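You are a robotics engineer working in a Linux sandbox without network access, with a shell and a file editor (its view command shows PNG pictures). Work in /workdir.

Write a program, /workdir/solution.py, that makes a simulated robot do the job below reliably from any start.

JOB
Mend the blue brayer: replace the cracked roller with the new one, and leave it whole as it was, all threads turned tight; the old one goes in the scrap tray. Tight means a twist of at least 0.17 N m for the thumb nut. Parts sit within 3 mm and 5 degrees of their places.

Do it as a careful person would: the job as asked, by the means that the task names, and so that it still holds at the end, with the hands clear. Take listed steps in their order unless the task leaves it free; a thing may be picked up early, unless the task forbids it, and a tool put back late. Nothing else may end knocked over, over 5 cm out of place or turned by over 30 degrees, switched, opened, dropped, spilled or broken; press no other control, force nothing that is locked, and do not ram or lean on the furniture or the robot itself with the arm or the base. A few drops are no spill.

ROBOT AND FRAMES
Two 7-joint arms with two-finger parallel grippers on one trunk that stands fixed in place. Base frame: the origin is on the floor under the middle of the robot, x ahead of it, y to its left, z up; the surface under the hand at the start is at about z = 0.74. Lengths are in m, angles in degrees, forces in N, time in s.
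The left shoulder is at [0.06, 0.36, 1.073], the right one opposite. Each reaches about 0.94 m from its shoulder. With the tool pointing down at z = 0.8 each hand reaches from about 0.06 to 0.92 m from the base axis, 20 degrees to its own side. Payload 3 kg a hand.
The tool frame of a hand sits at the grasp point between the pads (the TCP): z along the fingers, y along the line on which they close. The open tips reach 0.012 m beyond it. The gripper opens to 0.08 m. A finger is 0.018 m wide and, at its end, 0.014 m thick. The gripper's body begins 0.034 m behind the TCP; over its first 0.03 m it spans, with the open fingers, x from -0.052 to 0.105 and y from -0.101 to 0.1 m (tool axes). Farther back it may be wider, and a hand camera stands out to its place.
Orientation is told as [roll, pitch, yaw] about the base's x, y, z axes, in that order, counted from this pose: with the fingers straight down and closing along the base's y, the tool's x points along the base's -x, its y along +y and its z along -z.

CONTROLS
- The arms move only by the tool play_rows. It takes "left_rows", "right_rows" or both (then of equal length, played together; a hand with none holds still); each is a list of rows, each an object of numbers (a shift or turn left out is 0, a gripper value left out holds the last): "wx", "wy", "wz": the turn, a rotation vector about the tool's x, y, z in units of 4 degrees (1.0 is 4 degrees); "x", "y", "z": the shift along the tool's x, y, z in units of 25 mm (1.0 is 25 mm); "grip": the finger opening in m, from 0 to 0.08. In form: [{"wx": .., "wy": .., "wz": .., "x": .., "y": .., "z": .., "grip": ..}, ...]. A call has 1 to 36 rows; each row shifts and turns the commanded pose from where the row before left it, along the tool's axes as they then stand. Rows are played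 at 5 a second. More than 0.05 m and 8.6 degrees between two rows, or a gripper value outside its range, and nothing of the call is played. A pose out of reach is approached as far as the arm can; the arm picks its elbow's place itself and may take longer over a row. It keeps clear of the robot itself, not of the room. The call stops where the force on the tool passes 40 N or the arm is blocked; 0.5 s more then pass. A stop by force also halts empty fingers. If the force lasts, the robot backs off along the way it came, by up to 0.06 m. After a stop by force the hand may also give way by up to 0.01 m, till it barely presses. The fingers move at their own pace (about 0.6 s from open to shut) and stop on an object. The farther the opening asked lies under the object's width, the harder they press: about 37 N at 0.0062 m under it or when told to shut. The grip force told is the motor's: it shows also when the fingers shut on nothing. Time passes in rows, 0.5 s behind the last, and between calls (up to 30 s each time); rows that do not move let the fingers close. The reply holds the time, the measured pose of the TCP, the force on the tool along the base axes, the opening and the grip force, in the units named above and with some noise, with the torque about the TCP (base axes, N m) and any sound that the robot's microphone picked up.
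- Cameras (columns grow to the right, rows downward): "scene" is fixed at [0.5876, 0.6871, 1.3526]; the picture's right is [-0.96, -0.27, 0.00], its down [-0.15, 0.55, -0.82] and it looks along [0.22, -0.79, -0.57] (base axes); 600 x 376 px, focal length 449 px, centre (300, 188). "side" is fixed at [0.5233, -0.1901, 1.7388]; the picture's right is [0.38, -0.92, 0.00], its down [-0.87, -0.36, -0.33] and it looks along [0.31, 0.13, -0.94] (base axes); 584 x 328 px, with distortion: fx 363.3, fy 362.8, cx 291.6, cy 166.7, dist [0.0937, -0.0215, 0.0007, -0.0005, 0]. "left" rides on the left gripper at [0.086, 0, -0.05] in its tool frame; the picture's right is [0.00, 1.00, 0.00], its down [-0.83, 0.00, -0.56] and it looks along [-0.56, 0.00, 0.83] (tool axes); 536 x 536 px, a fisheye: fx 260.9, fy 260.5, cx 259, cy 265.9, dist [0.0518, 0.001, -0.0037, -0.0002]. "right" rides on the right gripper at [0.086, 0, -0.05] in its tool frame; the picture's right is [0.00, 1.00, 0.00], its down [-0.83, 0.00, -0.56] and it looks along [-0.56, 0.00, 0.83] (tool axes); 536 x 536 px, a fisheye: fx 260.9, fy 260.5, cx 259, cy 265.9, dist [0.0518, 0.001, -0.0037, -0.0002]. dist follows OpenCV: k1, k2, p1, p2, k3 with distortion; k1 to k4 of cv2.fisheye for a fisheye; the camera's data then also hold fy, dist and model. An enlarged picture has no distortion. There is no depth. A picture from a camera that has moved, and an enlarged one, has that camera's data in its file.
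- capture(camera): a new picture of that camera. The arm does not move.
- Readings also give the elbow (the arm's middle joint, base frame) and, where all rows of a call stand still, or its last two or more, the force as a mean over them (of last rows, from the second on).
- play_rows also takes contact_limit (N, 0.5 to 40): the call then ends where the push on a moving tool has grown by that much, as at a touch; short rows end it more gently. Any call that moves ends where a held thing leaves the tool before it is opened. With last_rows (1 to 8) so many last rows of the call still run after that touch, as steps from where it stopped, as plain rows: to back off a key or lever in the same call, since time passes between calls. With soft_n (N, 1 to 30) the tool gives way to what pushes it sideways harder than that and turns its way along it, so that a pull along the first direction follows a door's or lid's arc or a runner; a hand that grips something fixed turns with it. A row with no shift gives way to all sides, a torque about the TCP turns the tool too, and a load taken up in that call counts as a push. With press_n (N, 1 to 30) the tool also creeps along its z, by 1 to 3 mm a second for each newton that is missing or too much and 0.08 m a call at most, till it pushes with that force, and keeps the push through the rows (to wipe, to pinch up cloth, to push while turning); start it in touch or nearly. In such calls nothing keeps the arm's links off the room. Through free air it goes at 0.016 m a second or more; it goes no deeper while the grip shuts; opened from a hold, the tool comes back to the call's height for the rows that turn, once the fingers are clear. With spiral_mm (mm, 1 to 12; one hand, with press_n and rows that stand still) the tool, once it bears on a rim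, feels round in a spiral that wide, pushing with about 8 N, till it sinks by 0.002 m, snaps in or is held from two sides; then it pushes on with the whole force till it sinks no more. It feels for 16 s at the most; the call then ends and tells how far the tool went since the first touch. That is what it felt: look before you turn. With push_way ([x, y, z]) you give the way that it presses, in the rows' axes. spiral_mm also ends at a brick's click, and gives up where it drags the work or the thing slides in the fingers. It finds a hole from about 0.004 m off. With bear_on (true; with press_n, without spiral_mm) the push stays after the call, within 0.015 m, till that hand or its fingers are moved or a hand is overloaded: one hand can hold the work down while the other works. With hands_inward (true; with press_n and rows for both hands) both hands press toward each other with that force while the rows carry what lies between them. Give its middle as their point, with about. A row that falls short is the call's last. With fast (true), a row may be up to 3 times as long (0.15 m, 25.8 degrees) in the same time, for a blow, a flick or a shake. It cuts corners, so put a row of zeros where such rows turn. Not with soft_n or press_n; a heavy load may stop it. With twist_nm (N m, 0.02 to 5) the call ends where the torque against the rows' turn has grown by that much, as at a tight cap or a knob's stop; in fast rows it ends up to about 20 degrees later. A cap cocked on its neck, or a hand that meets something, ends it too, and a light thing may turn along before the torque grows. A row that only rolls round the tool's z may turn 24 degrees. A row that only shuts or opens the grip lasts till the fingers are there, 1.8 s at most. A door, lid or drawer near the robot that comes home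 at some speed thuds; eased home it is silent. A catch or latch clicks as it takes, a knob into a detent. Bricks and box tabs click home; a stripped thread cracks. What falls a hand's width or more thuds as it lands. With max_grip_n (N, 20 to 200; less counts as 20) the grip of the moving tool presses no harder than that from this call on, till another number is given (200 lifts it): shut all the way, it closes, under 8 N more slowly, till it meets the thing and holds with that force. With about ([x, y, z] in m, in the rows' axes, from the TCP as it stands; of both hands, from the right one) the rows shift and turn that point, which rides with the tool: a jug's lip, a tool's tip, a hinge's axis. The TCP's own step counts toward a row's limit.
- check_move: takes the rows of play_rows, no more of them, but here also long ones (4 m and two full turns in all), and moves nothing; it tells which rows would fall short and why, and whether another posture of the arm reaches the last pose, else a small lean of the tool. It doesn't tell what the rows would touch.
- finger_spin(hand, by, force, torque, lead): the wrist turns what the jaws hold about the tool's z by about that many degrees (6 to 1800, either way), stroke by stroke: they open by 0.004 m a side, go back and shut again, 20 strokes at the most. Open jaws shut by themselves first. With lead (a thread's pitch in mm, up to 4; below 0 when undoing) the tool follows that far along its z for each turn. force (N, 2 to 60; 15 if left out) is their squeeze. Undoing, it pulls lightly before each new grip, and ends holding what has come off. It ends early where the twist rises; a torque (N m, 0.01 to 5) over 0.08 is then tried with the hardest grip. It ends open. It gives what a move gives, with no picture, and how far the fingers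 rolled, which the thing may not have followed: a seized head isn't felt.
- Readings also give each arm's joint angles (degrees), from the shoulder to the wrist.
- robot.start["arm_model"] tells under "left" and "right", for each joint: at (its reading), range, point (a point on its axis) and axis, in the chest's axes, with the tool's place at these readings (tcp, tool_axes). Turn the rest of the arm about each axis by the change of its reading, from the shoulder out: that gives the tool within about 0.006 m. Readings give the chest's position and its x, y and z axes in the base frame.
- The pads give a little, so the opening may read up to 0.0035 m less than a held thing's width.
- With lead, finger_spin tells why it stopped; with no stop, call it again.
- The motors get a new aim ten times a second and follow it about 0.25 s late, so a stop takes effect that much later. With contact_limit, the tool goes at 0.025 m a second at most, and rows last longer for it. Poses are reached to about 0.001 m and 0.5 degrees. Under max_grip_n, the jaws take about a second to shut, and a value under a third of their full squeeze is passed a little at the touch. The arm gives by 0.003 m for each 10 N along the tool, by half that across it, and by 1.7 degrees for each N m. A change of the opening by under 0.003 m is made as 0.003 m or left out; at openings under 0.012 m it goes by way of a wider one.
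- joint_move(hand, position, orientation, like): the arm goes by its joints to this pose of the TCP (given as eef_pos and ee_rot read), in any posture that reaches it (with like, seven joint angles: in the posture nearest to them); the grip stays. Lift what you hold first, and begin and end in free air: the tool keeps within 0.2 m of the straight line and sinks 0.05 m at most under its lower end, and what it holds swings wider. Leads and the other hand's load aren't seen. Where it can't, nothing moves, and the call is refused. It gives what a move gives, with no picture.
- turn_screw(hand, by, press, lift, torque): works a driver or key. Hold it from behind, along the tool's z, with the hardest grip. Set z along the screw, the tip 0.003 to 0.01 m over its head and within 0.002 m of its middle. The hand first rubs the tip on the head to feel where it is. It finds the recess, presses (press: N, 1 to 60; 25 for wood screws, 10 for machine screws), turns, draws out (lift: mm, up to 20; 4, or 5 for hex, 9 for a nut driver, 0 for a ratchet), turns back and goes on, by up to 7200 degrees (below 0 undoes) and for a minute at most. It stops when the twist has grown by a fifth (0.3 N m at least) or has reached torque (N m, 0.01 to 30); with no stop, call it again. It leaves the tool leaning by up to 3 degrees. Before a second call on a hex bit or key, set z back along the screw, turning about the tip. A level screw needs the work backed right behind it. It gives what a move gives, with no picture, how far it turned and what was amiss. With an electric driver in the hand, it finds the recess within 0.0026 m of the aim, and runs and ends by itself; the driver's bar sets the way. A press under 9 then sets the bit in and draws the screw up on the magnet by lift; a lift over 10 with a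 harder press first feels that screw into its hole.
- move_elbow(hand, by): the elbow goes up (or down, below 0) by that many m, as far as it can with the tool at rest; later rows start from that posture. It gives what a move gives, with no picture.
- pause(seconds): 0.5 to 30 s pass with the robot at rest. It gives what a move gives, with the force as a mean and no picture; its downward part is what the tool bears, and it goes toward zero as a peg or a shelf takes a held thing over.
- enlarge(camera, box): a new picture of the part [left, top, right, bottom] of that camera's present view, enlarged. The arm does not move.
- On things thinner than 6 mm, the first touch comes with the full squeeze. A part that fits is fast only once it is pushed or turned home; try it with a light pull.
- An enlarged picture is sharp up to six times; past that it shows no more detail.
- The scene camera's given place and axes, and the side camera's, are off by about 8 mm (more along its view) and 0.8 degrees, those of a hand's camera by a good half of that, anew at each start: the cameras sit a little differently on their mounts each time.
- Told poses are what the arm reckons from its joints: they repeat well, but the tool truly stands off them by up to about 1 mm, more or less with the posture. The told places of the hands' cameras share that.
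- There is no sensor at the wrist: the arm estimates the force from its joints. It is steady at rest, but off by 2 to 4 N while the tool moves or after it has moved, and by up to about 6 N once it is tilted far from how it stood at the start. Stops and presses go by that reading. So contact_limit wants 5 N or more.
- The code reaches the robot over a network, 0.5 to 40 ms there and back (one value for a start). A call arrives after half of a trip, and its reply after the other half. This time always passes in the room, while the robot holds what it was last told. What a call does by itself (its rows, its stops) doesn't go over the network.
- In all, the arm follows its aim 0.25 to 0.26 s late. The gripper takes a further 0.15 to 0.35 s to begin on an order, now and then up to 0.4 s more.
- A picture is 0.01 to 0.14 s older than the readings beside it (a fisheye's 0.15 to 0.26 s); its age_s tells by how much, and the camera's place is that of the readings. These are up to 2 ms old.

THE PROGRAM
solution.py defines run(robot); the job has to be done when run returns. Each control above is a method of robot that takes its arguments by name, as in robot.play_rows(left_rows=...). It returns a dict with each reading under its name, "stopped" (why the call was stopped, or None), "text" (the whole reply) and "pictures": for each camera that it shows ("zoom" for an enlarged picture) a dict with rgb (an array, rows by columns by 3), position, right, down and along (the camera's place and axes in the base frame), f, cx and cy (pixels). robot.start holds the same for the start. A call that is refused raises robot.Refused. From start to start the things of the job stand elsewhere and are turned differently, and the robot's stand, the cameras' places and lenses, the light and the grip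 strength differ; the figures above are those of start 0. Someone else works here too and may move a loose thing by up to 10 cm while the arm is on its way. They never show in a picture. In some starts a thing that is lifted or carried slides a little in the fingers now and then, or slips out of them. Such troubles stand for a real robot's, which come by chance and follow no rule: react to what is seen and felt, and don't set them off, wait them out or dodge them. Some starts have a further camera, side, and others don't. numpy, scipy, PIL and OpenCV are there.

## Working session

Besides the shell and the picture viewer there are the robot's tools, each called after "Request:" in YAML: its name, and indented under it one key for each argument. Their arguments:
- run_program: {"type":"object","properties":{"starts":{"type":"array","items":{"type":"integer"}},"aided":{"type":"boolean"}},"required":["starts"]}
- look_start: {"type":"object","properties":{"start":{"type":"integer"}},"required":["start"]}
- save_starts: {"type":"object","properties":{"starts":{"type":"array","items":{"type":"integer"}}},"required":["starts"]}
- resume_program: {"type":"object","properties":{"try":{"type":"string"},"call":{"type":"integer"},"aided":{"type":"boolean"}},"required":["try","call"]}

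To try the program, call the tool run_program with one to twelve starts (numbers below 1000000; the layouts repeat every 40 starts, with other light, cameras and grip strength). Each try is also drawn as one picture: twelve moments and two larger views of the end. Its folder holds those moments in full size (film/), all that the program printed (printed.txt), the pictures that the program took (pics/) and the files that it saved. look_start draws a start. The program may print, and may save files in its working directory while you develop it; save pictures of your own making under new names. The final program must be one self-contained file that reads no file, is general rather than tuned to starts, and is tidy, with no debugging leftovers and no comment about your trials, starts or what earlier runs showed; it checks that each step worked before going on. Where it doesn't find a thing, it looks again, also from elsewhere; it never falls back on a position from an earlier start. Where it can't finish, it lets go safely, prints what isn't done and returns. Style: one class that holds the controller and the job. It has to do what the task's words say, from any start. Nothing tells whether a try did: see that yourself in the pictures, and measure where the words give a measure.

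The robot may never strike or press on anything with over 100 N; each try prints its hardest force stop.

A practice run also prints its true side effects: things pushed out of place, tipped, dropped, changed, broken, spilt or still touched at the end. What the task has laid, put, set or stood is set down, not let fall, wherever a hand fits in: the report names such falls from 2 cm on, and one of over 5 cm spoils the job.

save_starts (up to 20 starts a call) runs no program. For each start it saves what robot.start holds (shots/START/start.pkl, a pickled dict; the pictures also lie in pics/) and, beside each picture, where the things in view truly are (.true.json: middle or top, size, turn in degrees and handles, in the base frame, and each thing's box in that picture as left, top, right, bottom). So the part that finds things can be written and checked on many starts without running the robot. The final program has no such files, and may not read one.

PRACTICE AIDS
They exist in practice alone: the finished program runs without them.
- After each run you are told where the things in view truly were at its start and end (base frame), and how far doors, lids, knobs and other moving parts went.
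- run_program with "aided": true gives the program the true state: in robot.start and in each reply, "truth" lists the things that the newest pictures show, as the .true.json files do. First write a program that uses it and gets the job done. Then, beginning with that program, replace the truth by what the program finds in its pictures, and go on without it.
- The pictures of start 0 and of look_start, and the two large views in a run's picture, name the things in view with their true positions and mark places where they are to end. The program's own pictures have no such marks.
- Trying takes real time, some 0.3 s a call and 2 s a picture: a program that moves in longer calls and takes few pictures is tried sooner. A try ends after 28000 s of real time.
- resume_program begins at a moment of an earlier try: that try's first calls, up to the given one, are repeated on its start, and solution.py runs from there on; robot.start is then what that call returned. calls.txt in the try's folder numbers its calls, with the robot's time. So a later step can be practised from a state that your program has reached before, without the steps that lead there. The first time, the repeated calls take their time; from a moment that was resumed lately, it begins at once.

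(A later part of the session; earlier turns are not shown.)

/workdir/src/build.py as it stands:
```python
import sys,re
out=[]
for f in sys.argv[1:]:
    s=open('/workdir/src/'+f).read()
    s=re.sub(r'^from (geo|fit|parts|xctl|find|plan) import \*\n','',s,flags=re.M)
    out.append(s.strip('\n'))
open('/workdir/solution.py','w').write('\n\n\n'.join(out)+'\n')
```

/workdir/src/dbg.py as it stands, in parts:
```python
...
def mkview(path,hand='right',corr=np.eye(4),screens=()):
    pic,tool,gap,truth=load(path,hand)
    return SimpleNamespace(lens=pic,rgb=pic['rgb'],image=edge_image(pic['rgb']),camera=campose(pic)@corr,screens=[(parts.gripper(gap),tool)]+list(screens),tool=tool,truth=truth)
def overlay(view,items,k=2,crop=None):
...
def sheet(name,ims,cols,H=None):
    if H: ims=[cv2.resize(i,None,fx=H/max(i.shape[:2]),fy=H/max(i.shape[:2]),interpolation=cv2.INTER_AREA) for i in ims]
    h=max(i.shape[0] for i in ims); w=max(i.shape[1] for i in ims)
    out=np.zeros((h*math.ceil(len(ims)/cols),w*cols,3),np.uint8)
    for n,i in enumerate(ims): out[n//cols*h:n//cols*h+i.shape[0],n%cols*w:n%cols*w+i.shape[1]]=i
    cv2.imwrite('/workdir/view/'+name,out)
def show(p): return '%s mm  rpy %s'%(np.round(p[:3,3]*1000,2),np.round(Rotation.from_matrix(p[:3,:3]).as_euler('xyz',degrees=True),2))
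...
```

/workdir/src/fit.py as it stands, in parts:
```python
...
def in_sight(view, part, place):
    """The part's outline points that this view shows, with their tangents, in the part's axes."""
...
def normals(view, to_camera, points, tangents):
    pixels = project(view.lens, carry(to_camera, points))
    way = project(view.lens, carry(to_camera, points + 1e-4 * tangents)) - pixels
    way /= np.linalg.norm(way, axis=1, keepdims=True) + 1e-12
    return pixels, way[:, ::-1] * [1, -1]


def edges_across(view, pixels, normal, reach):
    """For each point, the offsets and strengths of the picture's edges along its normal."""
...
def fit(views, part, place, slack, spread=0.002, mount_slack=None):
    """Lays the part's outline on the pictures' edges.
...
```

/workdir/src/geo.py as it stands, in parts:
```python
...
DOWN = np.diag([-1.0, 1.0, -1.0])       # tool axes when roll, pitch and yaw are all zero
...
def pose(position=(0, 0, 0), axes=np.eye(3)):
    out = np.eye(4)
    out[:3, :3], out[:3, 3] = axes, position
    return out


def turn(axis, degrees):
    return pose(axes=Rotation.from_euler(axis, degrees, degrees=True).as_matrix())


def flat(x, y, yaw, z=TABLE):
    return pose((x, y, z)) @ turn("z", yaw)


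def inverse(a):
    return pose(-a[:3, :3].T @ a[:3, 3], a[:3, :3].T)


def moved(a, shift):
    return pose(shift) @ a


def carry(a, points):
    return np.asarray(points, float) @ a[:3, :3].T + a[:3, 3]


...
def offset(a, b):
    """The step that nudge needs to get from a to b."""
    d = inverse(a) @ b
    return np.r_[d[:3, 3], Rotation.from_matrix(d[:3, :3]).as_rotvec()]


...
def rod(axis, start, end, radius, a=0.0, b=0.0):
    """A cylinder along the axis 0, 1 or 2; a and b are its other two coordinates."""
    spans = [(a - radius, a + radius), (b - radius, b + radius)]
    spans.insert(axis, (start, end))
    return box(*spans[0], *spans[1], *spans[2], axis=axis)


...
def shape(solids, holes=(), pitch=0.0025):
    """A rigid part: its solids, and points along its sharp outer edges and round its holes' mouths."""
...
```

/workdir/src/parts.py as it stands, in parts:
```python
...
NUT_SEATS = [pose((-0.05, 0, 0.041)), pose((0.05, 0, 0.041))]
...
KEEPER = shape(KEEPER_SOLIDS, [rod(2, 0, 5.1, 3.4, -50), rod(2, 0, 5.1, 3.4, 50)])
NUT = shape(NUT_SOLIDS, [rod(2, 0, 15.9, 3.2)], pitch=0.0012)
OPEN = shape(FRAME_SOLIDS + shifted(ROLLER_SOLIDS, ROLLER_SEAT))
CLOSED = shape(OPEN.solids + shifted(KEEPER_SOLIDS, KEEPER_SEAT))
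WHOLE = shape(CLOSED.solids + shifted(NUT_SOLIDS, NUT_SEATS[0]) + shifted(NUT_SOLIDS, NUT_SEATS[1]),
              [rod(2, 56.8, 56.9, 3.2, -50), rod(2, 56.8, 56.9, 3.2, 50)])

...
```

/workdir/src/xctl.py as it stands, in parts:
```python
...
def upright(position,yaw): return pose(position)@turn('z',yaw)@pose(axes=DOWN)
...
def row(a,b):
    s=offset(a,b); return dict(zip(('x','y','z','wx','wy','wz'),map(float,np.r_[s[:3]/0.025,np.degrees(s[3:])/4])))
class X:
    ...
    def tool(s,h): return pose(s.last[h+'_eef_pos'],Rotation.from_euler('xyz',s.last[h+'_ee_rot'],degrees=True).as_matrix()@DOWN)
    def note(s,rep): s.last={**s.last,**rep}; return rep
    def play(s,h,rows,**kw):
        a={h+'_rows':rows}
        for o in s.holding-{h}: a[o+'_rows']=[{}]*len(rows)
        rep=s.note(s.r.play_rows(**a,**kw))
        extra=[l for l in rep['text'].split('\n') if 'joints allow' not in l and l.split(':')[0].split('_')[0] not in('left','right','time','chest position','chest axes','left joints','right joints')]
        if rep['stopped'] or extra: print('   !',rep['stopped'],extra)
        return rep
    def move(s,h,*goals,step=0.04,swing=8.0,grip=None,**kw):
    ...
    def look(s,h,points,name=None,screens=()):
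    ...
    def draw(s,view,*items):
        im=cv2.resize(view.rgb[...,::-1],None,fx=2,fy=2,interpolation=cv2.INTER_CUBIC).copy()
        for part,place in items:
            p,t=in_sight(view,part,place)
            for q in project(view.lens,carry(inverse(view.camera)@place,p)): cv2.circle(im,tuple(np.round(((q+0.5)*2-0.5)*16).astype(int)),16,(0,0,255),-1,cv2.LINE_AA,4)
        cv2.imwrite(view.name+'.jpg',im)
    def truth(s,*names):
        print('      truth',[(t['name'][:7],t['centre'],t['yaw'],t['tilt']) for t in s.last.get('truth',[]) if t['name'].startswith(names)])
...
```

View /workdir/view/m1.png

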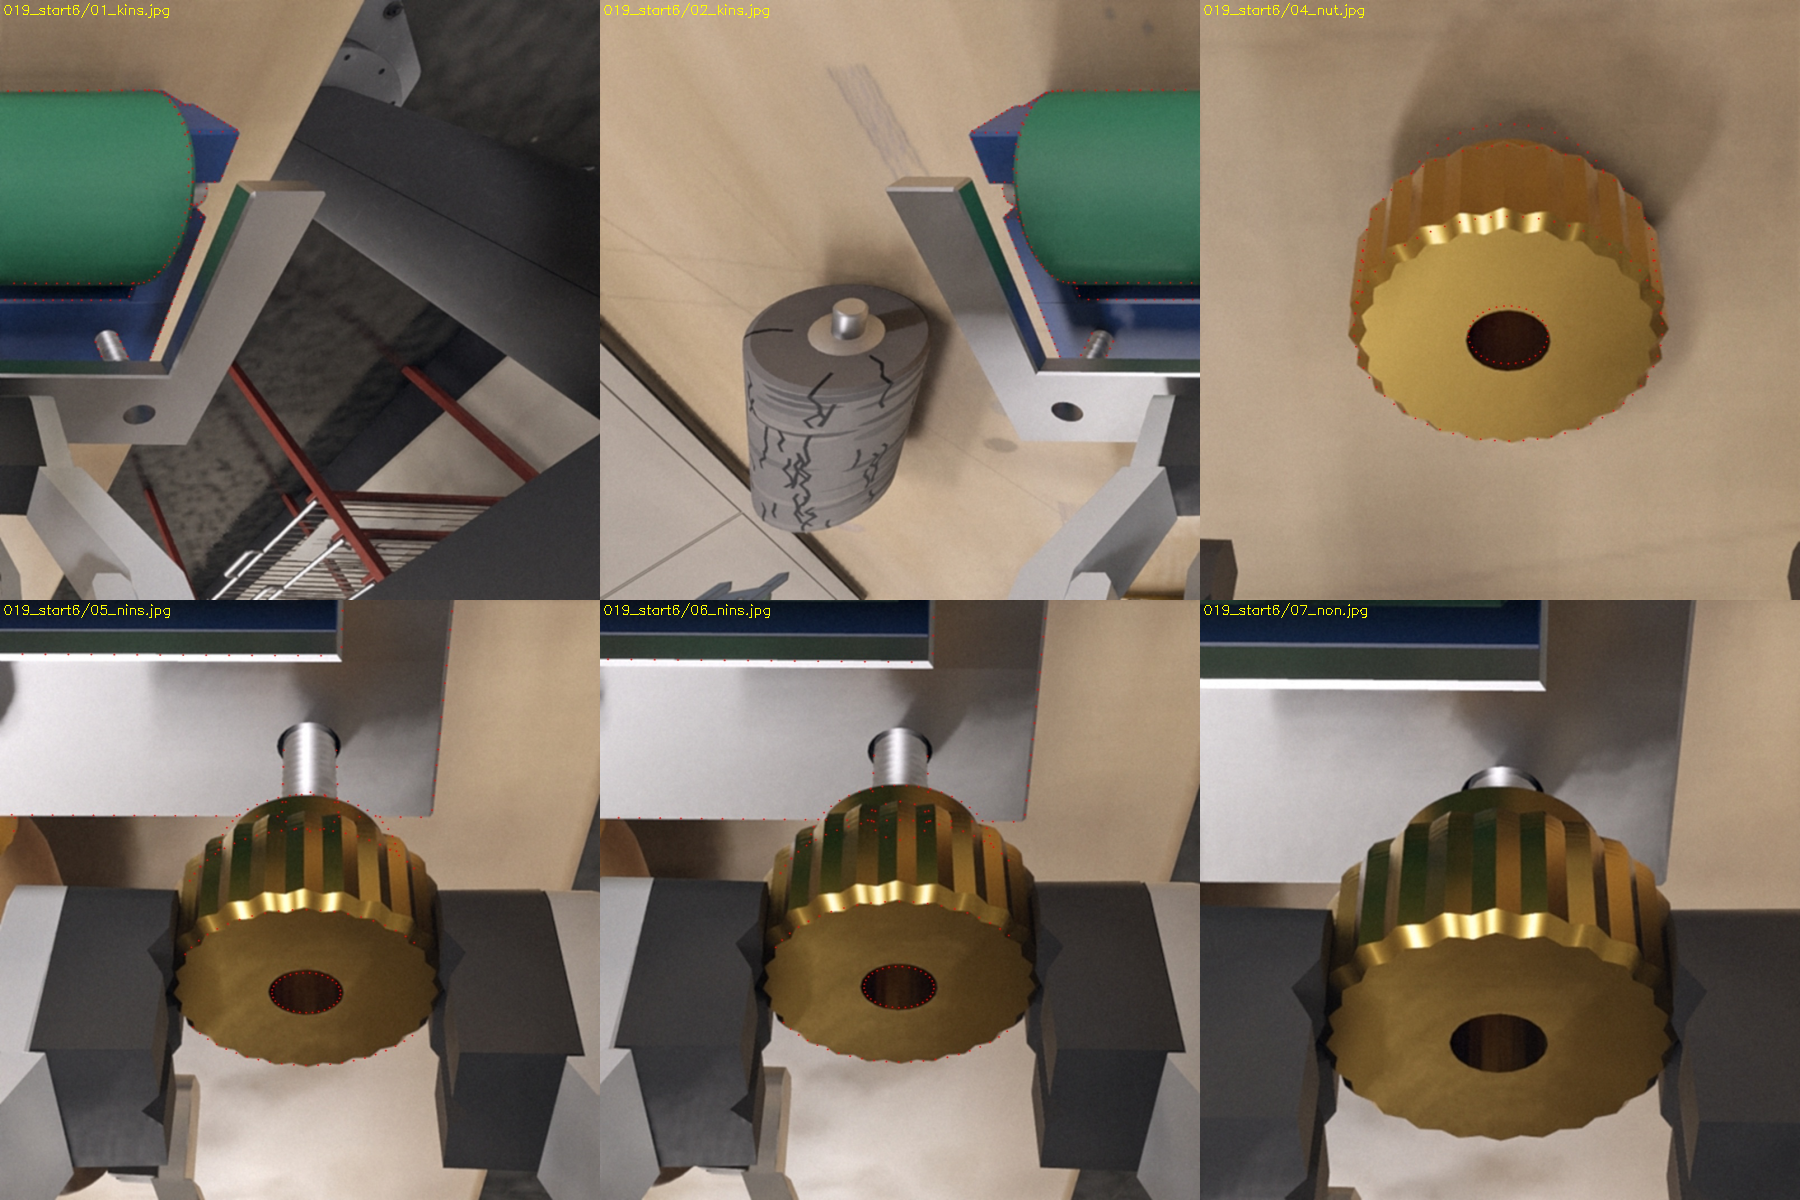

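```bash
cd /workdir/src && cat > t3.py <<'EOF'
from dbg import *
from parts import *
c=pose((.0009,.0015,-.00041),Rotation.from_euler('xyz',[.23,-.6,-.21],degrees=True).as_matrix())
D=dict(r=12.3,k0=6.5,k1=15,rt=11.5,t=16,c=8.5,h=3.2)
def nut(D):
    d=SimpleNamespace(**D); return shape([rod(2,d.k0,d.k1,d.r),rod(2,d.k1,d.t,d.rt),rod(2,0,d.k0,d.c)],[rod(2,0,d.t,d.h)],pitch=.001)
V=[mkview('../runs/019_start6/%s.pkl'%n,corr=c) for n in('04_nut','05_nins','06_nins','07_non')]+[mkview('../runs/011_start6/parked%dz.pkl'%i,corr=c) for i in(0,1)]
g=pose((-.0003,0,.0211),DOWN)
P=[flat(.5696,-.2898,90)]+[v.tool@g for v in V[1:4]]+[flat(.5703,-.290,90),flat(.5696,-.3388,90)]
def score(D):
    S=nut(D); tot=0
    for v,q in zip(V,P):
        pts,t=in_sight(v,S,q); px,n=normals(v,inverse(v.camera)@q,pts,t); sig=max(.00025*v.lens['f']/np.linalg.norm(q[:3,3]-v.camera[:3,3]),.8)
        o,s=edges_across(v,px,n,int(3*sig)); tot+=((s*np.exp(-.5*(o/sig)**2)).max(1)-0.35).sum()
    return tot
for it in range(4):
    P=[fit([v],nut(D),p,[.002,.002,1e-5,1e-5,1e-5,1e-5],.001)[0] for v,p in zip(V,P)]
    for k in D:
        if k=='t': continue
        steps=np.arange(-4,5)*(.25 if it<2 else .1); D[k]=round(D[k]+steps[np.argmax([score({**D,k:D[k]+s}) for s in steps])],2)
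    print(D)
for v,p in zip(V,P):
    q,sc,_=fit([v],nut(D),p,[.003,.003,.003,1e-5,1e-5,1e-5],.001); q2,sc2,_=fit([v],nut(D),p,[.003,.003,.003,.05,.05,1e-5],.001)
    print(show(inverse(v.tool)@p),'| free',(q[:3,3]-p[:3,3])*1000,sc,'| tilt',offset(p,q2)*[1000,1000,1000,57,57,57])
sheet('m1.png',[overlay(v,[(nut(D),p)],2 if i<4 else 6,20) for i,(v,p) in enumerate(zip(V,P))],3,600)
EOF
python3 t3.py
```

```text
{'r': np.float64(12.8), 'k0': np.float64(6.5), 'k1': np.float64(15.25), 'rt': np.float64(11.75), 't': 16, 'c': np.float64(8.25), 'h': np.float64(3.2)}
{'r': np.float64(12.8), 'k0': np.float64(6.5), 'k1': np.float64(15.0), 'rt': np.float64(11.75), 't': 16, 'c': np.float64(8.25), 'h': np.float64(3.2)}
{'r': np.float64(12.7), 'k0': np.float64(6.4), 'k1': np.float64(15.1), 'rt': np.float64(11.75), 't': 16, 'c': np.float64(8.35), 'h': np.float64(3.3)}
{'r': np.float64(12.7), 'k0': np.float64(6.5), 'k1': np.float64(14.9), 'rt': np.float64(11.65), 't': 16, 'c': np.float64(8.35), 'h': np.float64(3.3)}
[-0.36 -0.08 51.4 ] mm  rpy [179.6  -0.3 179.7] | free [-0.01 -0.49  0.57] 0.7566229701042175 | tilt [-0.46  0.02  0.55  0.07 -0.02  0.  ]
[-1.07  0.4  21.1 ] mm  rpy [ 180.    0. -180.] | free [ 0.02 -0.65  0.5 ] 0.8101266026496887 | tilt [-0.56 -0.06  0.46 -0.3  -0.14 -0.  ]
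[-0.89  0.47 21.1 ] mm  rpy [ 180.    0. -180.] | free [ 0.01 -0.55  0.41] 0.7915558218955994 | tilt [-0.48 -0.05  0.39 -0.28 -0.11 -0.  ]
[-1.33  0.16 21.1 ] mm  rpy [ 180.    0. -180.] | free [ 0.01 -0.67  0.51] 0.8126768469810486 | tilt [-0.58 -0.02  0.47 -0.17 -0.14 -0.  ]
[  0.52  -0.85 109.9 ] mm  rpy [179.8  -0.1 179.7] | free [ 0.03  0.48 -0.81] 0.7988811135292053 | tilt [ 0.66 -0.06 -0.96 -0.14 -0.4  -0.  ]
[ -1.73   0.4  109.7 ] mm  rpy [ 180.    -0.  -179.9] | free [ 0.    0.49 -0.83] 0.7807368040084839 | tilt [ 0.58 -0.09 -0.92 -0.37 -0.14  0.  ]
```

View /workdir/view/m1.png

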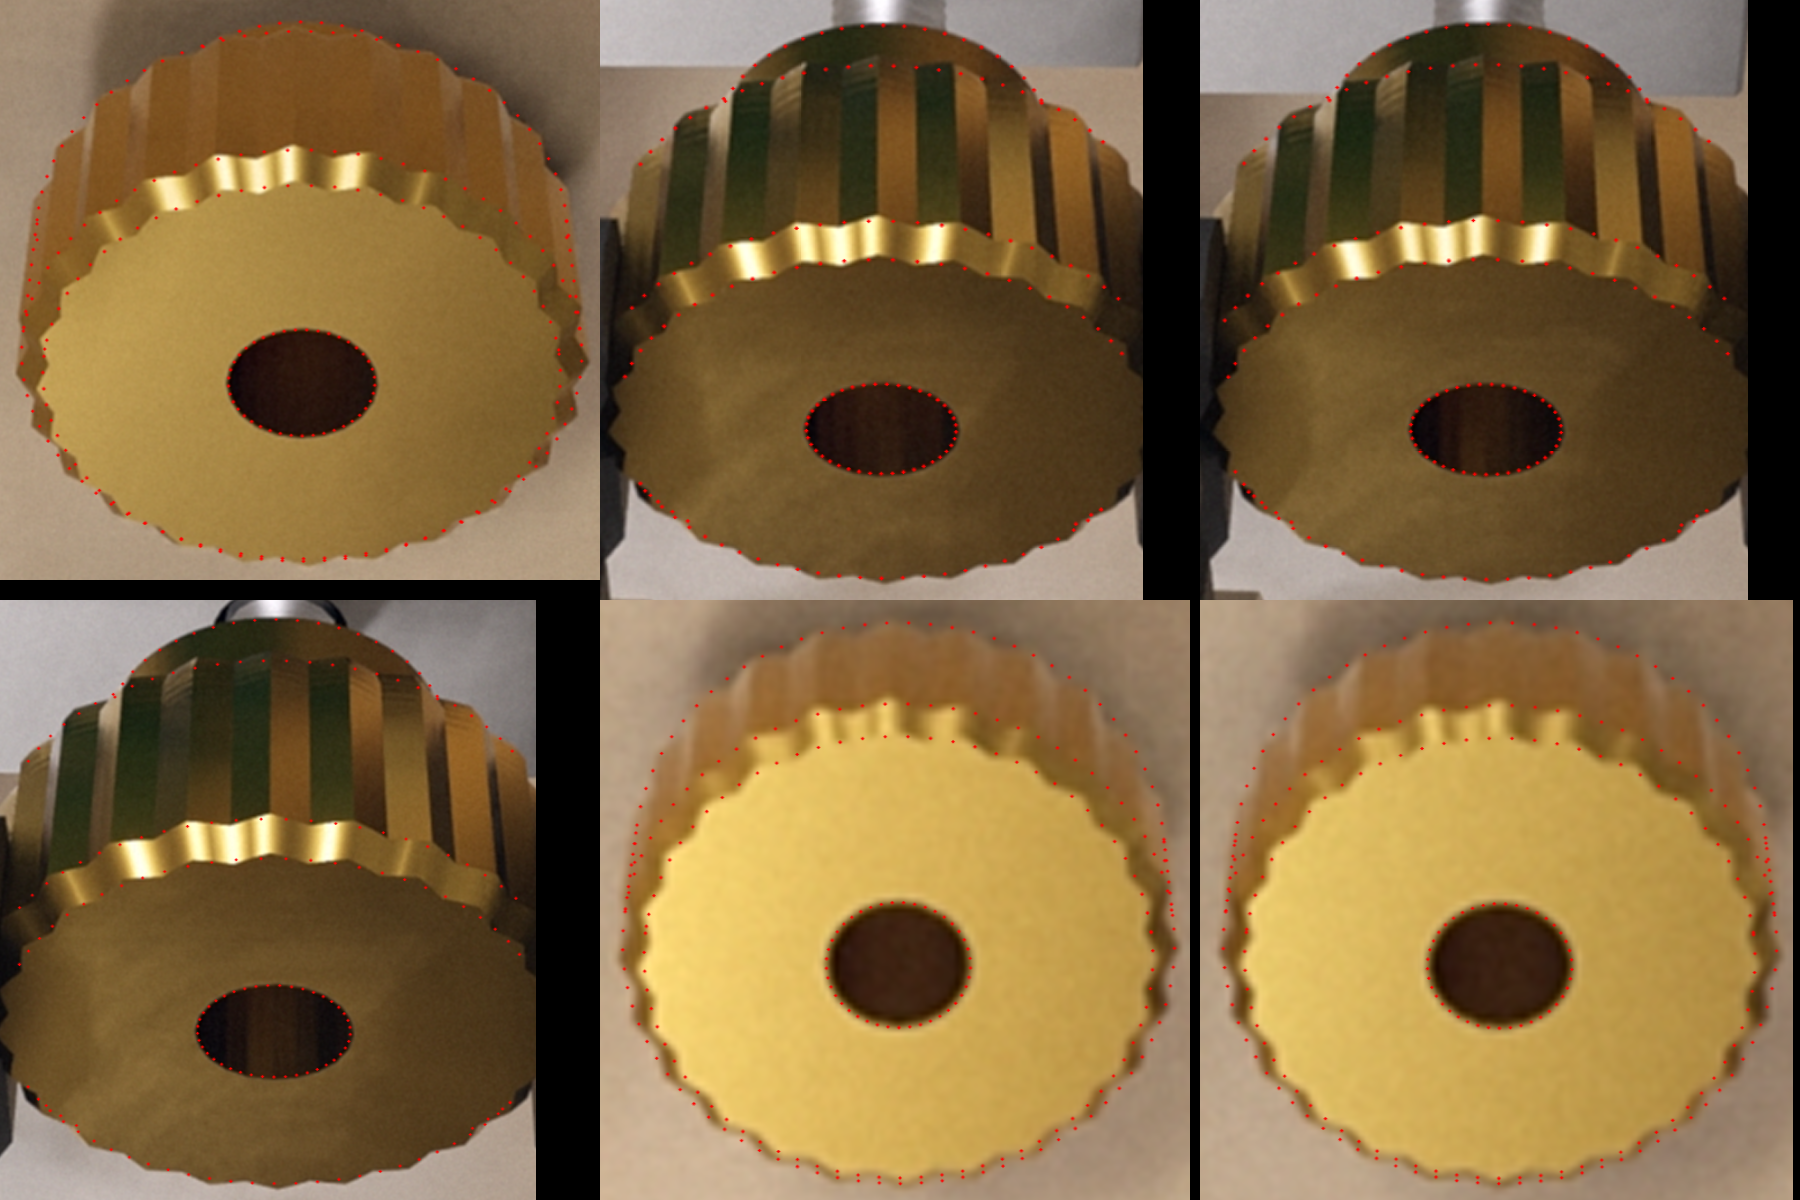

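```bash
cd /workdir/src; sed -i 's/^NUT_SOLIDS = .*/NUT_SOLIDS = [rod(2, 6.5, 15, 12.75), rod(2, 15, 16, 11.7), rod(2, 0, 6.5, 8.4)]/; s/rod(2, 0, 15.9, 3.2)/rod(2, 0, 16, 3.3)/; s/rod(2, 56.8, 56.9, 3.2/rod(2, 56.9, 57, 3.3/g' parts.py
cat > x20.py <<'EOF'
def run(robot):
    s=X(robot,['left']); h='right'
    s.note(robot.pause(seconds=0.5))
    s.corr[h]=pose((.0009,.0015,-.00041),Rotation.from_euler('xyz',[.23,-.6,-.21],degrees=True).as_matrix())
    F=flat(.6246,-.1438,2.6); seat=F@NUT_SEATS[0]@turn('z',90)
    grasp=pose((-.0007,.0003,.0209),DOWN)
    s.move(h,moved(seat,(0,0,.014))@inverse(grasp),step=.003)
    held=s.tool(h)@grasp
    v=s.look(h,np.r_[carry(seat,NUT.points),carry(held,NUT.points)],'nins')
    held,sc,_=fit([v],NUT,held,[.001,.001,.001,.01,.05,1e-5],.001); grasp=inverse(v.tool)@held
    v.screens.append((NUT.solids,held))
    F2,sc2,_=fit([v],CLOSED,F,[.002,.002,1e-5,1e-5,1e-5,.002],.001)
    print('grasp',show(grasp),sc,'frame',show(F2),sc2)
    for off in [(.0022,0),(0,-.0016),(-.0016,0),(0,.001),(0,0)]:
        goal=seat@pose((*off,0))
        s.move(h,moved(s.tool(h),(0,0,seat[2,3]+.013-(s.tool(h)@grasp)[2,3])),step=.004)
        for k in range(2): s.move(h,moved(goal,(0,0,.013))@inverse(grasp))
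        print('OFF',off,'rel',show(inverse(seat)@s.tool(h)@grasp))
        s.move(h,moved(goal,(0,0,.003))@inverse(grasp),step=.001,contact_limit=8)
        print('  -> rel',show(inverse(seat)@s.tool(h)@grasp)); s.truth('thumb')
    v=s.look(h,carry(seat,NUT.points),'non'); s.draw(v)
EOF
python3 build.py geo.py fit.py parts.py xctl.py x20.py
```

```text
(no output)
```

Request:
resume_program:
  try: "runs/019_start6"
  call: 303
  aided: true

```text
start 6: the program ran to its end; ended at 490 s after 27 calls; force stops 0; side effects: br frame is still touched; br nut0 is still touched; picture: runs/020_start6/film.png
truly, at the start (base frame, m): brayer frame middle [0.619, -0.106, 0.766], turned 1.0 degrees; new roller middle [0.775, -0.205, 0.762], turned -131.0 degrees; keeper plate middle [0.621, -0.17, 0.786], turned 1.0 degrees; thumb nut middle [0.57, -0.149, 0.789], turned 1.0 degrees; thumb nut middle [0.67, -0.147, 0.789], turned 1.0 degrees; cracked roller middle [0.621, -0.19, 0.77], turned 1.0 degrees; scrap top [0.71, 0.2, 0.744], turned -87.0 degrees; scrap tray middle [0.71, 0.2, 0.755], turned -87.0 degrees; roller cradle middle [0.71, -0.34, 0.758], turned 0.0 degrees
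truly, at the end (base frame, m): brayer frame middle [0.622, -0.1, 0.766], turned 3.0 degrees; new roller middle [0.627, -0.184, 0.77], turned -177.0 degrees; keeper plate middle [0.626, -0.165, 0.786], turned 3.0 degrees; thumb nut middle [0.575, -0.147, 0.8], turned -162.0 degrees; thumb nut middle [0.569, -0.339, 0.748], turned 165.0 degrees; cracked roller middle [0.789, -0.079, 0.762], turned 60.0 degrees; scrap top [0.71, 0.2, 0.744], turned -87.0 degrees; scrap tray middle [0.71, 0.2, 0.755], turned -87.0 degrees; roller cradle middle [0.71, -0.34, 0.758], turned 0.0 degrees; leaflet middle [0.985, -0.052, 0.873], turned -95.0 degrees
ool got"]
move right [ 575.6 -148.1  812.9] err [0.4  0.06 8.11] [-0.04 -0.11 -0.2 ] F [0.1, -0.9, 2.1] T [0.07, -0.03, 0.02] gap 0.0235 t 480.6
  -> rel [-1.52 -0.39 11.11] rpy [ 0.04 -0.11  0.2 ]
      truth [('thumb n', [0.575, -0.148, 0.8], -161.0, 0), ('thumb n', [0.569, -0.339, 0.748], 165.0, 0)]
move right [ 574.8 -148.3  814.9] err [-0.8  -0.2   0.11] [0. 0. 0.] F [-0.1, 0.1, -0.6] T [0.01, -0.04, -0.02] gap 0.0235 t 481.3
move right [ 574.5 -146.2  814.8] err [0.37 0.41 0.01] [-0.04 -0.11  0.3 ] F [0.3, -1.2, 0.0] T [0.16, -0.06, -0.07] gap 0.0235 t 482.1
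move right [ 574.3 -146.2  814.4] err [ 0.17  0.41 -0.39] [0.06 0.39 0.3 ] F [0.5, 0.0, 0.1] T [-0.04, -0.01, -0.03] gap 0.0235 t 482.8
OFF (0, 0.001) rel [ 0.26  0.79 12.61] rpy [-0.06  0.39 -0.3 ]
   ! stopped in row 6 (right hand): the force on the tool changed by as much as was asked; the commanded pose now lies on the row's line, as far along as the tool got ["stopped in row 6 (right hand): the force on the tool changed by as much as was asked; the commanded pose now lies on the row's line, as far along as the tool got"]
move right [ 574.3 -146.5  813. ] err [0.17 0.11 8.21] [ 0.06  0.39 -0.2 ] F [0.6, -0.5, 0.4] T [0.02, 0.04, -0.03] gap 0.0235 t 484.6
  -> rel [-0.04  0.8  11.21] rpy [-0.06  0.39  0.2 ]
      truth [('thumb n', [0.574, -0.147, 0.8], -161.0, 0), ('thumb n', [0.569, -0.339, 0.748], 165.0, 0)]
move right [ 574.3 -146.4  814.7] err [ 0.    0.1  -0.09] [0. 0. 0.] F [-0.4, 0.2, -0.2] T [-0.04, -0.03, -0.03] gap 0.0235 t 485.3
move right [ 574.6 -146.9  814.4] err [-0.53 -0.34 -0.39] [-0.04 -0.11 -0.2 ] F [-0.1, -0.4, -0.5] T [0.04, -0.05, -0.01] gap 0.0235 t 486.1
move right [ 575.5 -146.9  815.3] err [ 0.37 -0.34  0.51] [-0.04 -0.11  0.3 ] F [-0.3, -0.8, -0.1] T [-0.05, 0.01, -0.08] gap 0.0235 t 486.8
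OFF (0, 0) rel [-0.31 -0.35 13.51] rpy [ 0.04 -0.11 -0.3 ]
   ! stopped in row 7 (right hand): the force on the tool changed by as much as was asked; the commanded pose now lies on the row's line, as far along as the tool got ["stopped in row 7 (right hand): the force on the tool changed by as much as was asked; the commanded pose now lies on the row's line, as far along as the tool got"]
move right [ 575.4 -146.8  812.8] err [ 0.27 -0.24  8.01] [-0.04 -0.11  0.3 ] F [-0.5, -1.3, 0.0] T [0.1, 0.09, -0.03] gap 0.0235 t 488.8
  -> rel [-0.21 -0.25 11.01] rpy [ 0.04 -0.11 -0.3 ]
      truth [('thumb n', [0.575, -0.147, 0.8], -162.0, 0), ('thumb n', [0.569, -0.339, 0.748], 165.0, 0)]
```

```bash
cd /workdir && cat runs/020_start6/printed.txt | cut -c1-170 | grep -v "^move\|stopped"; tail -1 runs/020_start6/calls.txt; grep -n "thumb" runs/011_start6/printed.txt | head -40 | cut -c1-200; cd src; python3 - <<'EOF'
from dbg import *
from parts import *
c=pose((.0009,.0015,-.00041),Rotation.from_euler('xyz',[.23,-.6,-.21],degrees=True).as_matrix())
ims=[]
for n in('01_nins','02_non'):
    v=mkview('../runs/020_start6/%s.pkl'%n,corr=c); F=flat(.6246,-.1438,2.6)
    held,sc,_=fit([v],NUT,v.tool@pose((-.0007,.0003,.0209),DOWN),[.001,.001,.001,.01,.05,1e-5],.001)
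    v.screens.append((NUT.solids,held)); F2,sc2,_=fit([v],CLOSED,F,[.002,.002,1e-5,1e-5,1e-5,.002],.001); v.screens.pop()
    print(show(inverse(v.tool)@held),show(F2),show(inverse(F2@NUT_SEATS[0])@held))
    ims.append(overlay(v,[(NUT,held),(CLOSED,F2)],2))
sheet('m1.png',ims,2,900)
EOF
```

```text
grasp [-0.59  0.43 20.79] rpy [179.94   0.21 180.  ] 0.823944628238678 frame [ 624.18 -144.23  740.  ] rpy [ 0.  -0.   2.6] 0.9561824202537537
OFF (0.0022, 0) rel [ 1.91  0.24 13.51] rpy [-0.26  0.19  0.1 ]
  -> rel [ 2.    0.04 10.51] rpy [-0.26  0.19  0.1 ]
      truth [('thumb n', [0.575, -0.145, 0.799], -161.0, 0), ('thumb n', [0.569, -0.339, 0.748], 165.0, 0)]
OFF (0, -0.0016) rel [ 0.6  -1.32 13.21] rpy [0.24 0.29 0.1 ]
  -> rel [ 0.39 -1.02 11.31] rpy [-0.06  0.09 -0.1 ]
      truth [('thumb n', [0.576, -0.146, 0.8], -161.0, 0), ('thumb n', [0.569, -0.339, 0.748], 165.0, 0)]
OFF (-0.0016, 0) rel [-1.55 -0.38 13.52] rpy [ 0.04 -0.31  0.3 ]
  -> rel [-1.52 -0.39 11.11] rpy [ 0.04 -0.11  0.2 ]
      truth [('thumb n', [0.575, -0.148, 0.8], -161.0, 0), ('thumb n', [0.569, -0.339, 0.748], 165.0, 0)]
OFF (0, 0.001) rel [ 0.26  0.79 12.61] rpy [-0.06  0.39 -0.3 ]
  -> rel [-0.04  0.8  11.21] rpy [-0.06  0.39  0.2 ]
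      truth [('thumb n', [0.574, -0.147, 0.8], -161.0, 0), ('thumb n', [0.569, -0.339, 0.748], 165.0, 0)]
OFF (0, 0) rel [-0.31 -0.35 13.51] rpy [ 0.04 -0.11 -0.3 ]
  -> rel [-0.21 -0.25 11.01] rpy [ 0.04 -0.11 -0.3 ]
      truth [('thumb n', [0.575, -0.147, 0.8], -162.0, 0), ('thumb n', [0.569, -0.339, 0.748], 165.0, 0)]
330 489.6 s enlarge
21:      [('brayer', [0.619, -0.106, 0.766], 1.0, 0), ('keeper', [0.62, -0.17, 0.786], 1.0, 0), ('thumb ', [0.57, -0.149, 0.819], -128.0, 1), ('thumb ', [0.67, -0.147, 0.789], 1.0, 0)]
27:      [('brayer', [0.619, -0.106, 0.766], 1.0, 0), ('keeper', [0.62, -0.17, 0.786], 1.0, 0), ('thumb ', [0.57, -0.29, 0.748], -163.0, 0), ('thumb ', [0.67, -0.147, 0.789], 1.0, 0)]
43:      [('brayer', [0.619, -0.105, 0.766], 1.0, 0), ('keeper', [0.621, -0.17, 0.786], 1.0, 0), ('thumb ', [0.57, -0.29, 0.748], -163.0, 0), ('thumb ', [0.67, -0.146, 0.82], -110.0, 0)]
49:      [('brayer', [0.619, -0.105, 0.766], 1.0, 0), ('keeper', [0.62, -0.17, 0.786], 1.0, 0), ('thumb ', [0.57, -0.29, 0.748], -163.0, 0), ('thumb ', [0.569, -0.339, 0.748], 165.0, 0)]
[-0.66  0.42 20.83] mm  rpy [179.92   0.24 180.  ] [ 624.18 -144.23  740.  ] mm  rpy [ 0.  -0.   2.6] [ 0.01 -0.05 14.18] mm  rpy [ 0.22 -0.54 89.79]
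[-0.95  0.27 20.35] mm  rpy [179.97   0.34 180.  ] [ 624.3  -143.36  740.  ] mm  rpy [0.  0.  2.6] [ 0.7  -0.2  11.45] mm  rpy [ 0.07 -0.24 89.7 ]
```

View /workdir/view/m1.png

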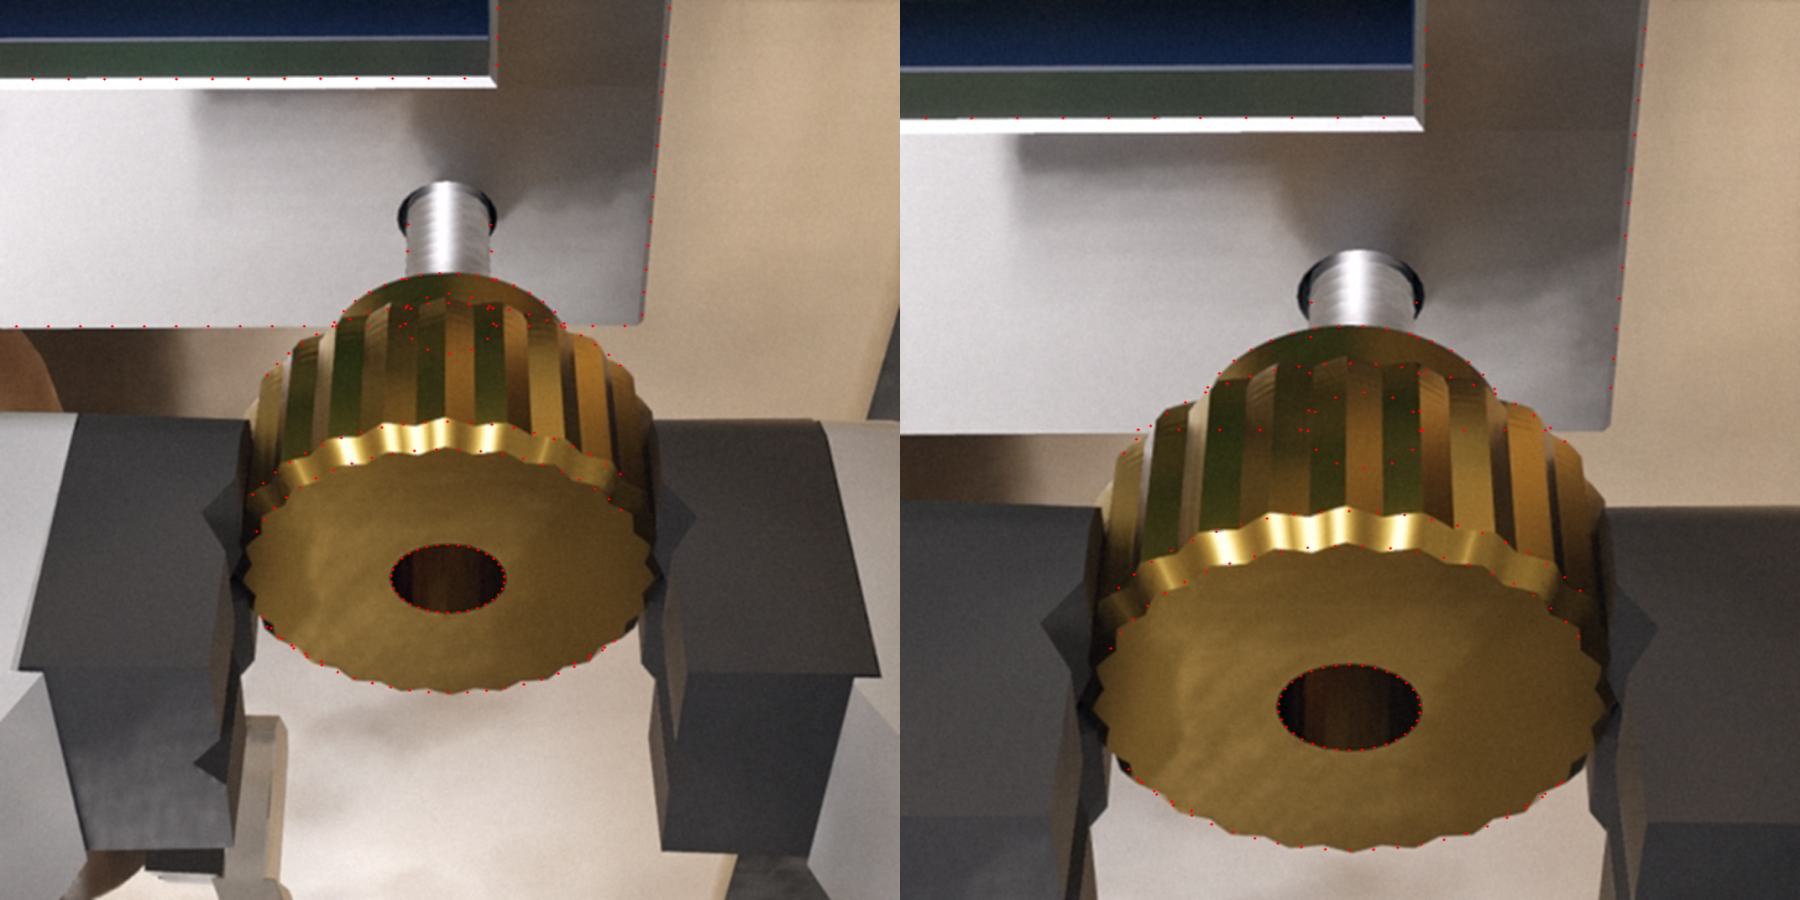

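```bash
cd /workdir/src; cat > x21.py <<'EOF'
def run(robot):
    s=X(robot,['left']); h='right'
    s.note(robot.pause(seconds=0.5))
    F=flat(.6246,-.1438,2.6); seat=F@NUT_SEATS[0]@turn('z',90)
    grasp=pose((-.0007,.0003,.0209),DOWN)
    for off,sp,pr in [((0,0),2.5,5),((-.001,.0008),3,5),((.0012,.0004),2,5),((.0012,.0004),None,None)]:
        goal=seat@pose((*off,0))
        s.move(h,moved(s.tool(h),(0,0,seat[2,3]+.013-(s.tool(h)@grasp)[2,3])),step=.004)
        for k in range(1): s.move(h,moved(goal,(0,0,.0125))@inverse(grasp))
        print('OFF',off,'rel',show(inverse(seat)@s.tool(h)@grasp))
        if sp:
            rep=s.note(robot.play_rows(right_rows=[{}]*2,press_n=pr,spiral_mm=sp)); print(rep['stopped'],rep['time_s'],[l for l in rep['text'].split('\n') if not l.startswith(('left','chest','right_j','right j','right_el'))])
        else: s.move(h,moved(goal,(0,0,.003))@inverse(grasp),step=.001,contact_limit=8)
        print('  -> rel',show(inverse(seat)@s.tool(h)@grasp),'left',s.last['left_eef_pos']); s.truth('thumb','bray')
EOF
python3 build.py geo.py fit.py parts.py xctl.py x21.py
```

```text
(no output)
```

Request:
resume_program:
  try: "runs/020_start6"
  call: 330
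  aided: true

```text
start 6: the program ran to its end; ended at 515 s after 13 calls; force stops 0; side effects: br frame is still touched; br nut0 is still touched; picture: runs/021_start6/film.png
truly, at the start (base frame, m): brayer frame middle [0.619, -0.106, 0.766], turned 1.0 degrees; new roller middle [0.775, -0.205, 0.762], turned -131.0 degrees; keeper plate middle [0.621, -0.17, 0.786], turned 1.0 degrees; thumb nut middle [0.57, -0.149, 0.789], turned 1.0 degrees; thumb nut middle [0.67, -0.147, 0.789], turned 1.0 degrees; cracked roller middle [0.621, -0.19, 0.77], turned 1.0 degrees; scrap top [0.71, 0.2, 0.744], turned -87.0 degrees; scrap tray middle [0.71, 0.2, 0.755], turned -87.0 degrees; roller cradle middle [0.71, -0.34, 0.758], turned 0.0 degrees
truly, at the end (base frame, m): brayer frame middle [0.621, -0.1, 0.766], turned 3.0 degrees; new roller middle [0.625, -0.184, 0.77], turned -177.0 degrees; keeper plate middle [0.625, -0.165, 0.786], turned 3.0 degrees; thumb nut middle [0.574, -0.145, 0.795], turned -162.0 degrees; thumb nut middle [0.569, -0.339, 0.748], turned 165.0 degrees; cracked roller middle [0.789, -0.079, 0.762], turned 60.0 degrees; scrap top [0.71, 0.2, 0.744], turned -87.0 degrees; scrap tray middle [0.71, 0.2, 0.755], turned -87.0 degrees; roller cradle middle [0.71, -0.34, 0.758], turned 0.0 degrees; leaflet middle [0.985, -0.052, 0.873], turned -95.0 degrees
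gain, or is held from two sides; the commanded pose is now the measured one']
  -> rel [ 2.65 -0.1   6.1 ] rpy [0.1 0.  0.2] left [0.6193, -0.0191, 0.7639]
      truth [('brayer ', [0.622, -0.099, 0.766], 3.0, 0), ('thumb n', [0.575, -0.144, 0.795], -161.0, 0), ('thumb n', [0.569, -0.339, 0.748], 165.0, 0)]
move right [ 575.2 -144.4  815. ] err [ 0.2 -0.3  0.1] [-0.   0.1  0.1] F [0.6, 0.2, -2.2] T [-0.04, 0.04, -0.04] gap 0.0235 t 506.9
move right [ 574.4 -145.4  814.5] err [-0.13  0.17  0.1 ] [-0.1  0.1 -0.2] F [1.2, 0.8, -1.7] T [-0.08, 0.11, 0.06] gap 0.0235 t 507.7
OFF (0.0012, 0.0004) rel [ 1.34  0.56 12.6 ] rpy [0.1 0.1 0.2]
stopped in row 2 (right hand): it sank and bears again, or is held from two sides; the commanded pose is now the measured one 510.9 ['time_s: 510.9', 'right_eef_pos: [0.574, -0.1446, 0.8079]', 'right_ee_rot: [-0.1, 0.0, 92.7]', 'right_contact_force: [0.9, 0.4, 0.9]', 'right_mean force: [0.22, -0.33, 2.75]', 'right_ft_torque: [-0.12, 0.03, 0.11]', 'right_finger_gap: 0.0235', 'right_gripper_force: 42.0', 'the right tool went since the first touch: [-0.0004, 0.0009, -0.005]', 'stopped in row 2 (right hand): it sank and bears again, or is held from two sides; the commanded pose is now the measured one']
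  -> rel [2.2  0.85 6.  ] rpy [-0.1  0.   0.1] left [0.6189, -0.0194, 0.7642]
      truth [('brayer ', [0.622, -0.1, 0.766], 3.0, 0), ('thumb n', [0.574, -0.144, 0.795], -162.0, 0), ('thumb n', [0.569, -0.339, 0.748], 165.0, 0)]
move right [ 574.4 -144.9  815.1] err [ 0.4 -0.3  0.2] [0. 0. 0.] F [1.6, -0.7, -0.6] T [-0.11, 0.17, 0.02] gap 0.0235 t 511.8
move right [ 574.2 -145.1  814.8] err [-0.33  0.47  0.4 ] [ 0.1 -0.  -0.1] F [1.6, -0.4, -0.3] T [-0.15, 0.2, 0.0] gap 0.0235 t 512.7
OFF (0.0012, 0.0004) rel [ 1.69  0.67 12.9 ] rpy [-0.1  0.   0.1]
   ! stopped in row 10 (right hand): the force on the tool changed by as much as was asked; the commanded pose now lies on the row's line, as far along as the tool got ["stopped in row 10 (right hand): the force on the tool changed by as much as was asked; the commanded pose now lies on the row's line, as far along as the tool got"]
move right [ 573.7 -145.   808.1] err [-0.83  0.57  3.2 ] [ 0.1  0.1 -0.1] F [0.1, 0.6, 1.0] T [-0.06, 0.0, 0.12] gap 0.0235 t 515.4
  -> rel [1.77 1.17 6.2 ] rpy [-0.1  0.1  0.1] left [0.6186, -0.0198, 0.7646]
      truth [('brayer ', [0.621, -0.1, 0.766], 3.0, 0), ('thumb n', [0.574, -0.145, 0.795], -162.0, 0), ('thumb n', [0.569, -0.339, 0.748], 165.0, 0)]
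```

```bash
cd /workdir && cat runs/021_start6/printed.txt | cut -c1-700 | grep -v "^move"; tail -14 runs/021_start6/calls.txt
```

```text
OFF (0, 0) rel [-0.26  0.63 12.8 ] rpy [0.1 0.1 0.2]
stopped in row 2 (right hand): it sank and bears again, or is held from two sides; the commanded pose is now the measured one 499.1 ['time_s: 499.1', 'right_eef_pos: [0.5758, -0.1435, 0.8078]', 'right_ee_rot: [0.1, 0.1, 92.8]', 'right_contact_force: [2.6, -0.8, -0.8]', 'right_mean force: [0.49, -0.52, 4.28]', 'right_ft_torque: [0.1, 0.19, 0.06]', 'right_finger_gap: 0.0235', 'right_gripper_force: 42.7', 'the right tool went since the first touch: [0.001, 0.0035, -0.005]', 'stopped in row 2 (right hand): it sank and bears again, or is held from two sides; the commanded pose is now the measured one']
  -> rel [ 3.18 -0.93  5.9 ] rpy [0.1 0.1 0.2] left [0.6198, -0.0182, 0.7639]
      truth [('brayer ', [0.623, -0.099, 0.766], 3.0, 0), ('thumb n', [0.576, -0.143, 0.795], -161.0, 0), ('thumb n', [0.569, -0.339, 0.748], 165.0, 0)]
OFF (-0.001, 0.0008) rel [-0.46  0.54 12.8 ] rpy [0.1 0.1 0.2]
stopped in row 2 (right hand): it sank and bears again, or is held from two sides; the commanded pose is now the measured one 506.0 ['time_s: 506.0', 'right_eef_pos: [0.575, -0.1441, 0.808]', 'right_ee_rot: [0.1, 0.0, 92.8]', 'right_contact_force: [1.4, -0.7, 0.5]', 'right_mean force: [0.24, -1.39, 4.46]', 'right_ft_torque: [0.15, 0.09, -0.05]', 'right_finger_gap: 0.0235', 'right_gripper_force: 41.8', 'the right tool went since the first touch: [0.0003, 0.003, -0.0051]', 'stopped in row 2 (right hand): it sank and bears again, or is held from two sides; the commanded pose is now the measured one']
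  -> rel [ 2.65 -0.1   6.1 ] rpy [0.1 0.  0.2] left [0.6193, -0.0191, 0.7639]
      truth [('brayer ', [0.622, -0.099, 0.766], 3.0, 0), ('thumb n', [0.575, -0.144, 0.795], -161.0, 0), ('thumb n', [0.569, -0.339, 0.748], 165.0, 0)]
OFF (0.0012, 0.0004) rel [ 1.34  0.56 12.6 ] rpy [0.1 0.1 0.2]
stopped in row 2 (right hand): it sank and bears again, or is held from two sides; the commanded pose is now the measured one 510.9 ['time_s: 510.9', 'right_eef_pos: [0.574, -0.1446, 0.8079]', 'right_ee_rot: [-0.1, 0.0, 92.7]', 'right_contact_force: [0.9, 0.4, 0.9]', 'right_mean force: [0.22, -0.33, 2.75]', 'right_ft_torque: [-0.12, 0.03, 0.11]', 'right_finger_gap: 0.0235', 'right_gripper_force: 42.0', 'the right tool went since the first touch: [-0.0004, 0.0009, -0.005]', 'stopped in row 2 (right hand): it sank and bears again, or is held from two sides; the commanded pose is now the measured one']
  -> rel [2.2  0.85 6.  ] rpy [-0.1  0.   0.1] left [0.6189, -0.0194, 0.7642]
      truth [('brayer ', [0.622, -0.1, 0.766], 3.0, 0), ('thumb n', [0.574, -0.144, 0.795], -162.0, 0), ('thumb n', [0.569, -0.339, 0.748], 165.0, 0)]
OFF (0.0012, 0.0004) rel [ 1.69  0.67 12.9 ] rpy [-0.1  0.   0.1]
   ! stopped in row 10 (right hand): the force on the tool changed by as much as was asked; the commanded pose now lies on the row's line, as far along as the tool got ["stopped in row 10 (right hand): the force on the tool changed by as much as was asked; the commanded pose now lies on the row's line, as far along as the tool got"]
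  -> rel [1.77 1.17 6.2 ] rpy [-0.1  0.1  0.1] left [0.6186, -0.0198, 0.7646]
      truth [('brayer ', [0.621, -0.1, 0.766], 3.0, 0), ('thumb n', [0.574, -0.145, 0.795], -162.0, 0), ('thumb n', [0.569, -0.339, 0.748], 165.0, 0)]
330 489.6 s enlarge
331 490.6 s pause
332 491.4 s play_rows
333 492.1 s play_rows
334 499.1 s play_rows
335 500.1 s play_rows
336 500.8 s play_rows
337 506.0 s play_rows
338 506.9 s play_rows
339 507.7 s play_rows
340 510.9 s play_rows
341 511.8 s play_rows
342 512.7 s play_rows
343 515.4 s play_rows
```

```bash
cd /workdir/src; cat > x22.py <<'EOF'
def run(robot):
    s=X(robot,['left']); h='right'
    s.note(robot.pause(seconds=0.5))
    s.corr[h]=pose((.0009,.0015,-.00041),Rotation.from_euler('xyz',[.23,-.6,-.21],degrees=True).as_matrix())
    F=flat(.6236,-.1425,2.6); grasp=pose((-.0007,.0003,.0209),DOWN)
    held=s.tool(h)@grasp
    v=s.look(h,carry(F,[(-.07,-.05,.04),(-.02,.02,.07)]),'sunk')
    held,sc,_=fit([v],NUT,held,[.001,.001,.001,.01,.05,1e-5],.001); grasp=inverse(v.tool)@held
    v.screens.append((NUT.solids,held))
    F2,sc2,_=fit([v],CLOSED,F,[.002,.002,1e-5,1e-5,1e-5,.005],.002); s.draw(v,(CLOSED,F2))
    print('grasp',show(grasp),sc,'frame',show(F2),sc2,'rel',show(inverse(F2@NUT_SEATS[0])@held)); s.truth('thumb','bray')
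    c=held[:3,3].copy(); z=s.tool(h)[2,3]
    def rep_(rep): 
        print('t',rep['time_s'],np.array(rep['right_eef_pos'])*1000,rep['right_ee_rot'][2],'F',rep['right_contact_force'],'Tz',rep['right_ft_torque'][2],'gap',rep['right_finger_gap'],[(t['centre'],t['yaw'],t['tilt']) for t in rep['truth'] if t['name']=='thumb nut' and t['centre'][2]>.77])
    # first stroke, still gripping
    rep_(s.play(h,[row(s.tool(h),upright((c[0],c[1],z-.0007),92.6))]+[{'wz':85/16}]*4))
    for i in range(19):
        z=max(z-.00033,.8025)
        rows=[{'grip':.032},{'wz':-6},{'wz':-6},{'wz':-6},{'wz':-6},{'wz':-6},{},{'grip':0}]
        t=s.tool(h); rows.insert(1,row(t,upright((c[0],c[1],z),7.6)))
        if i<14: rep_(s.play(h,rows+[{'wz':6}]*5))
        else:
            s.play(h,rows); rep=s.play(h,[{'wz':2}]*15,twist_nm=.25); rep_(rep)
            if rep['stopped']: break
EOF
python3 build.py geo.py fit.py parts.py xctl.py x22.py
```

```text
(no output)
```

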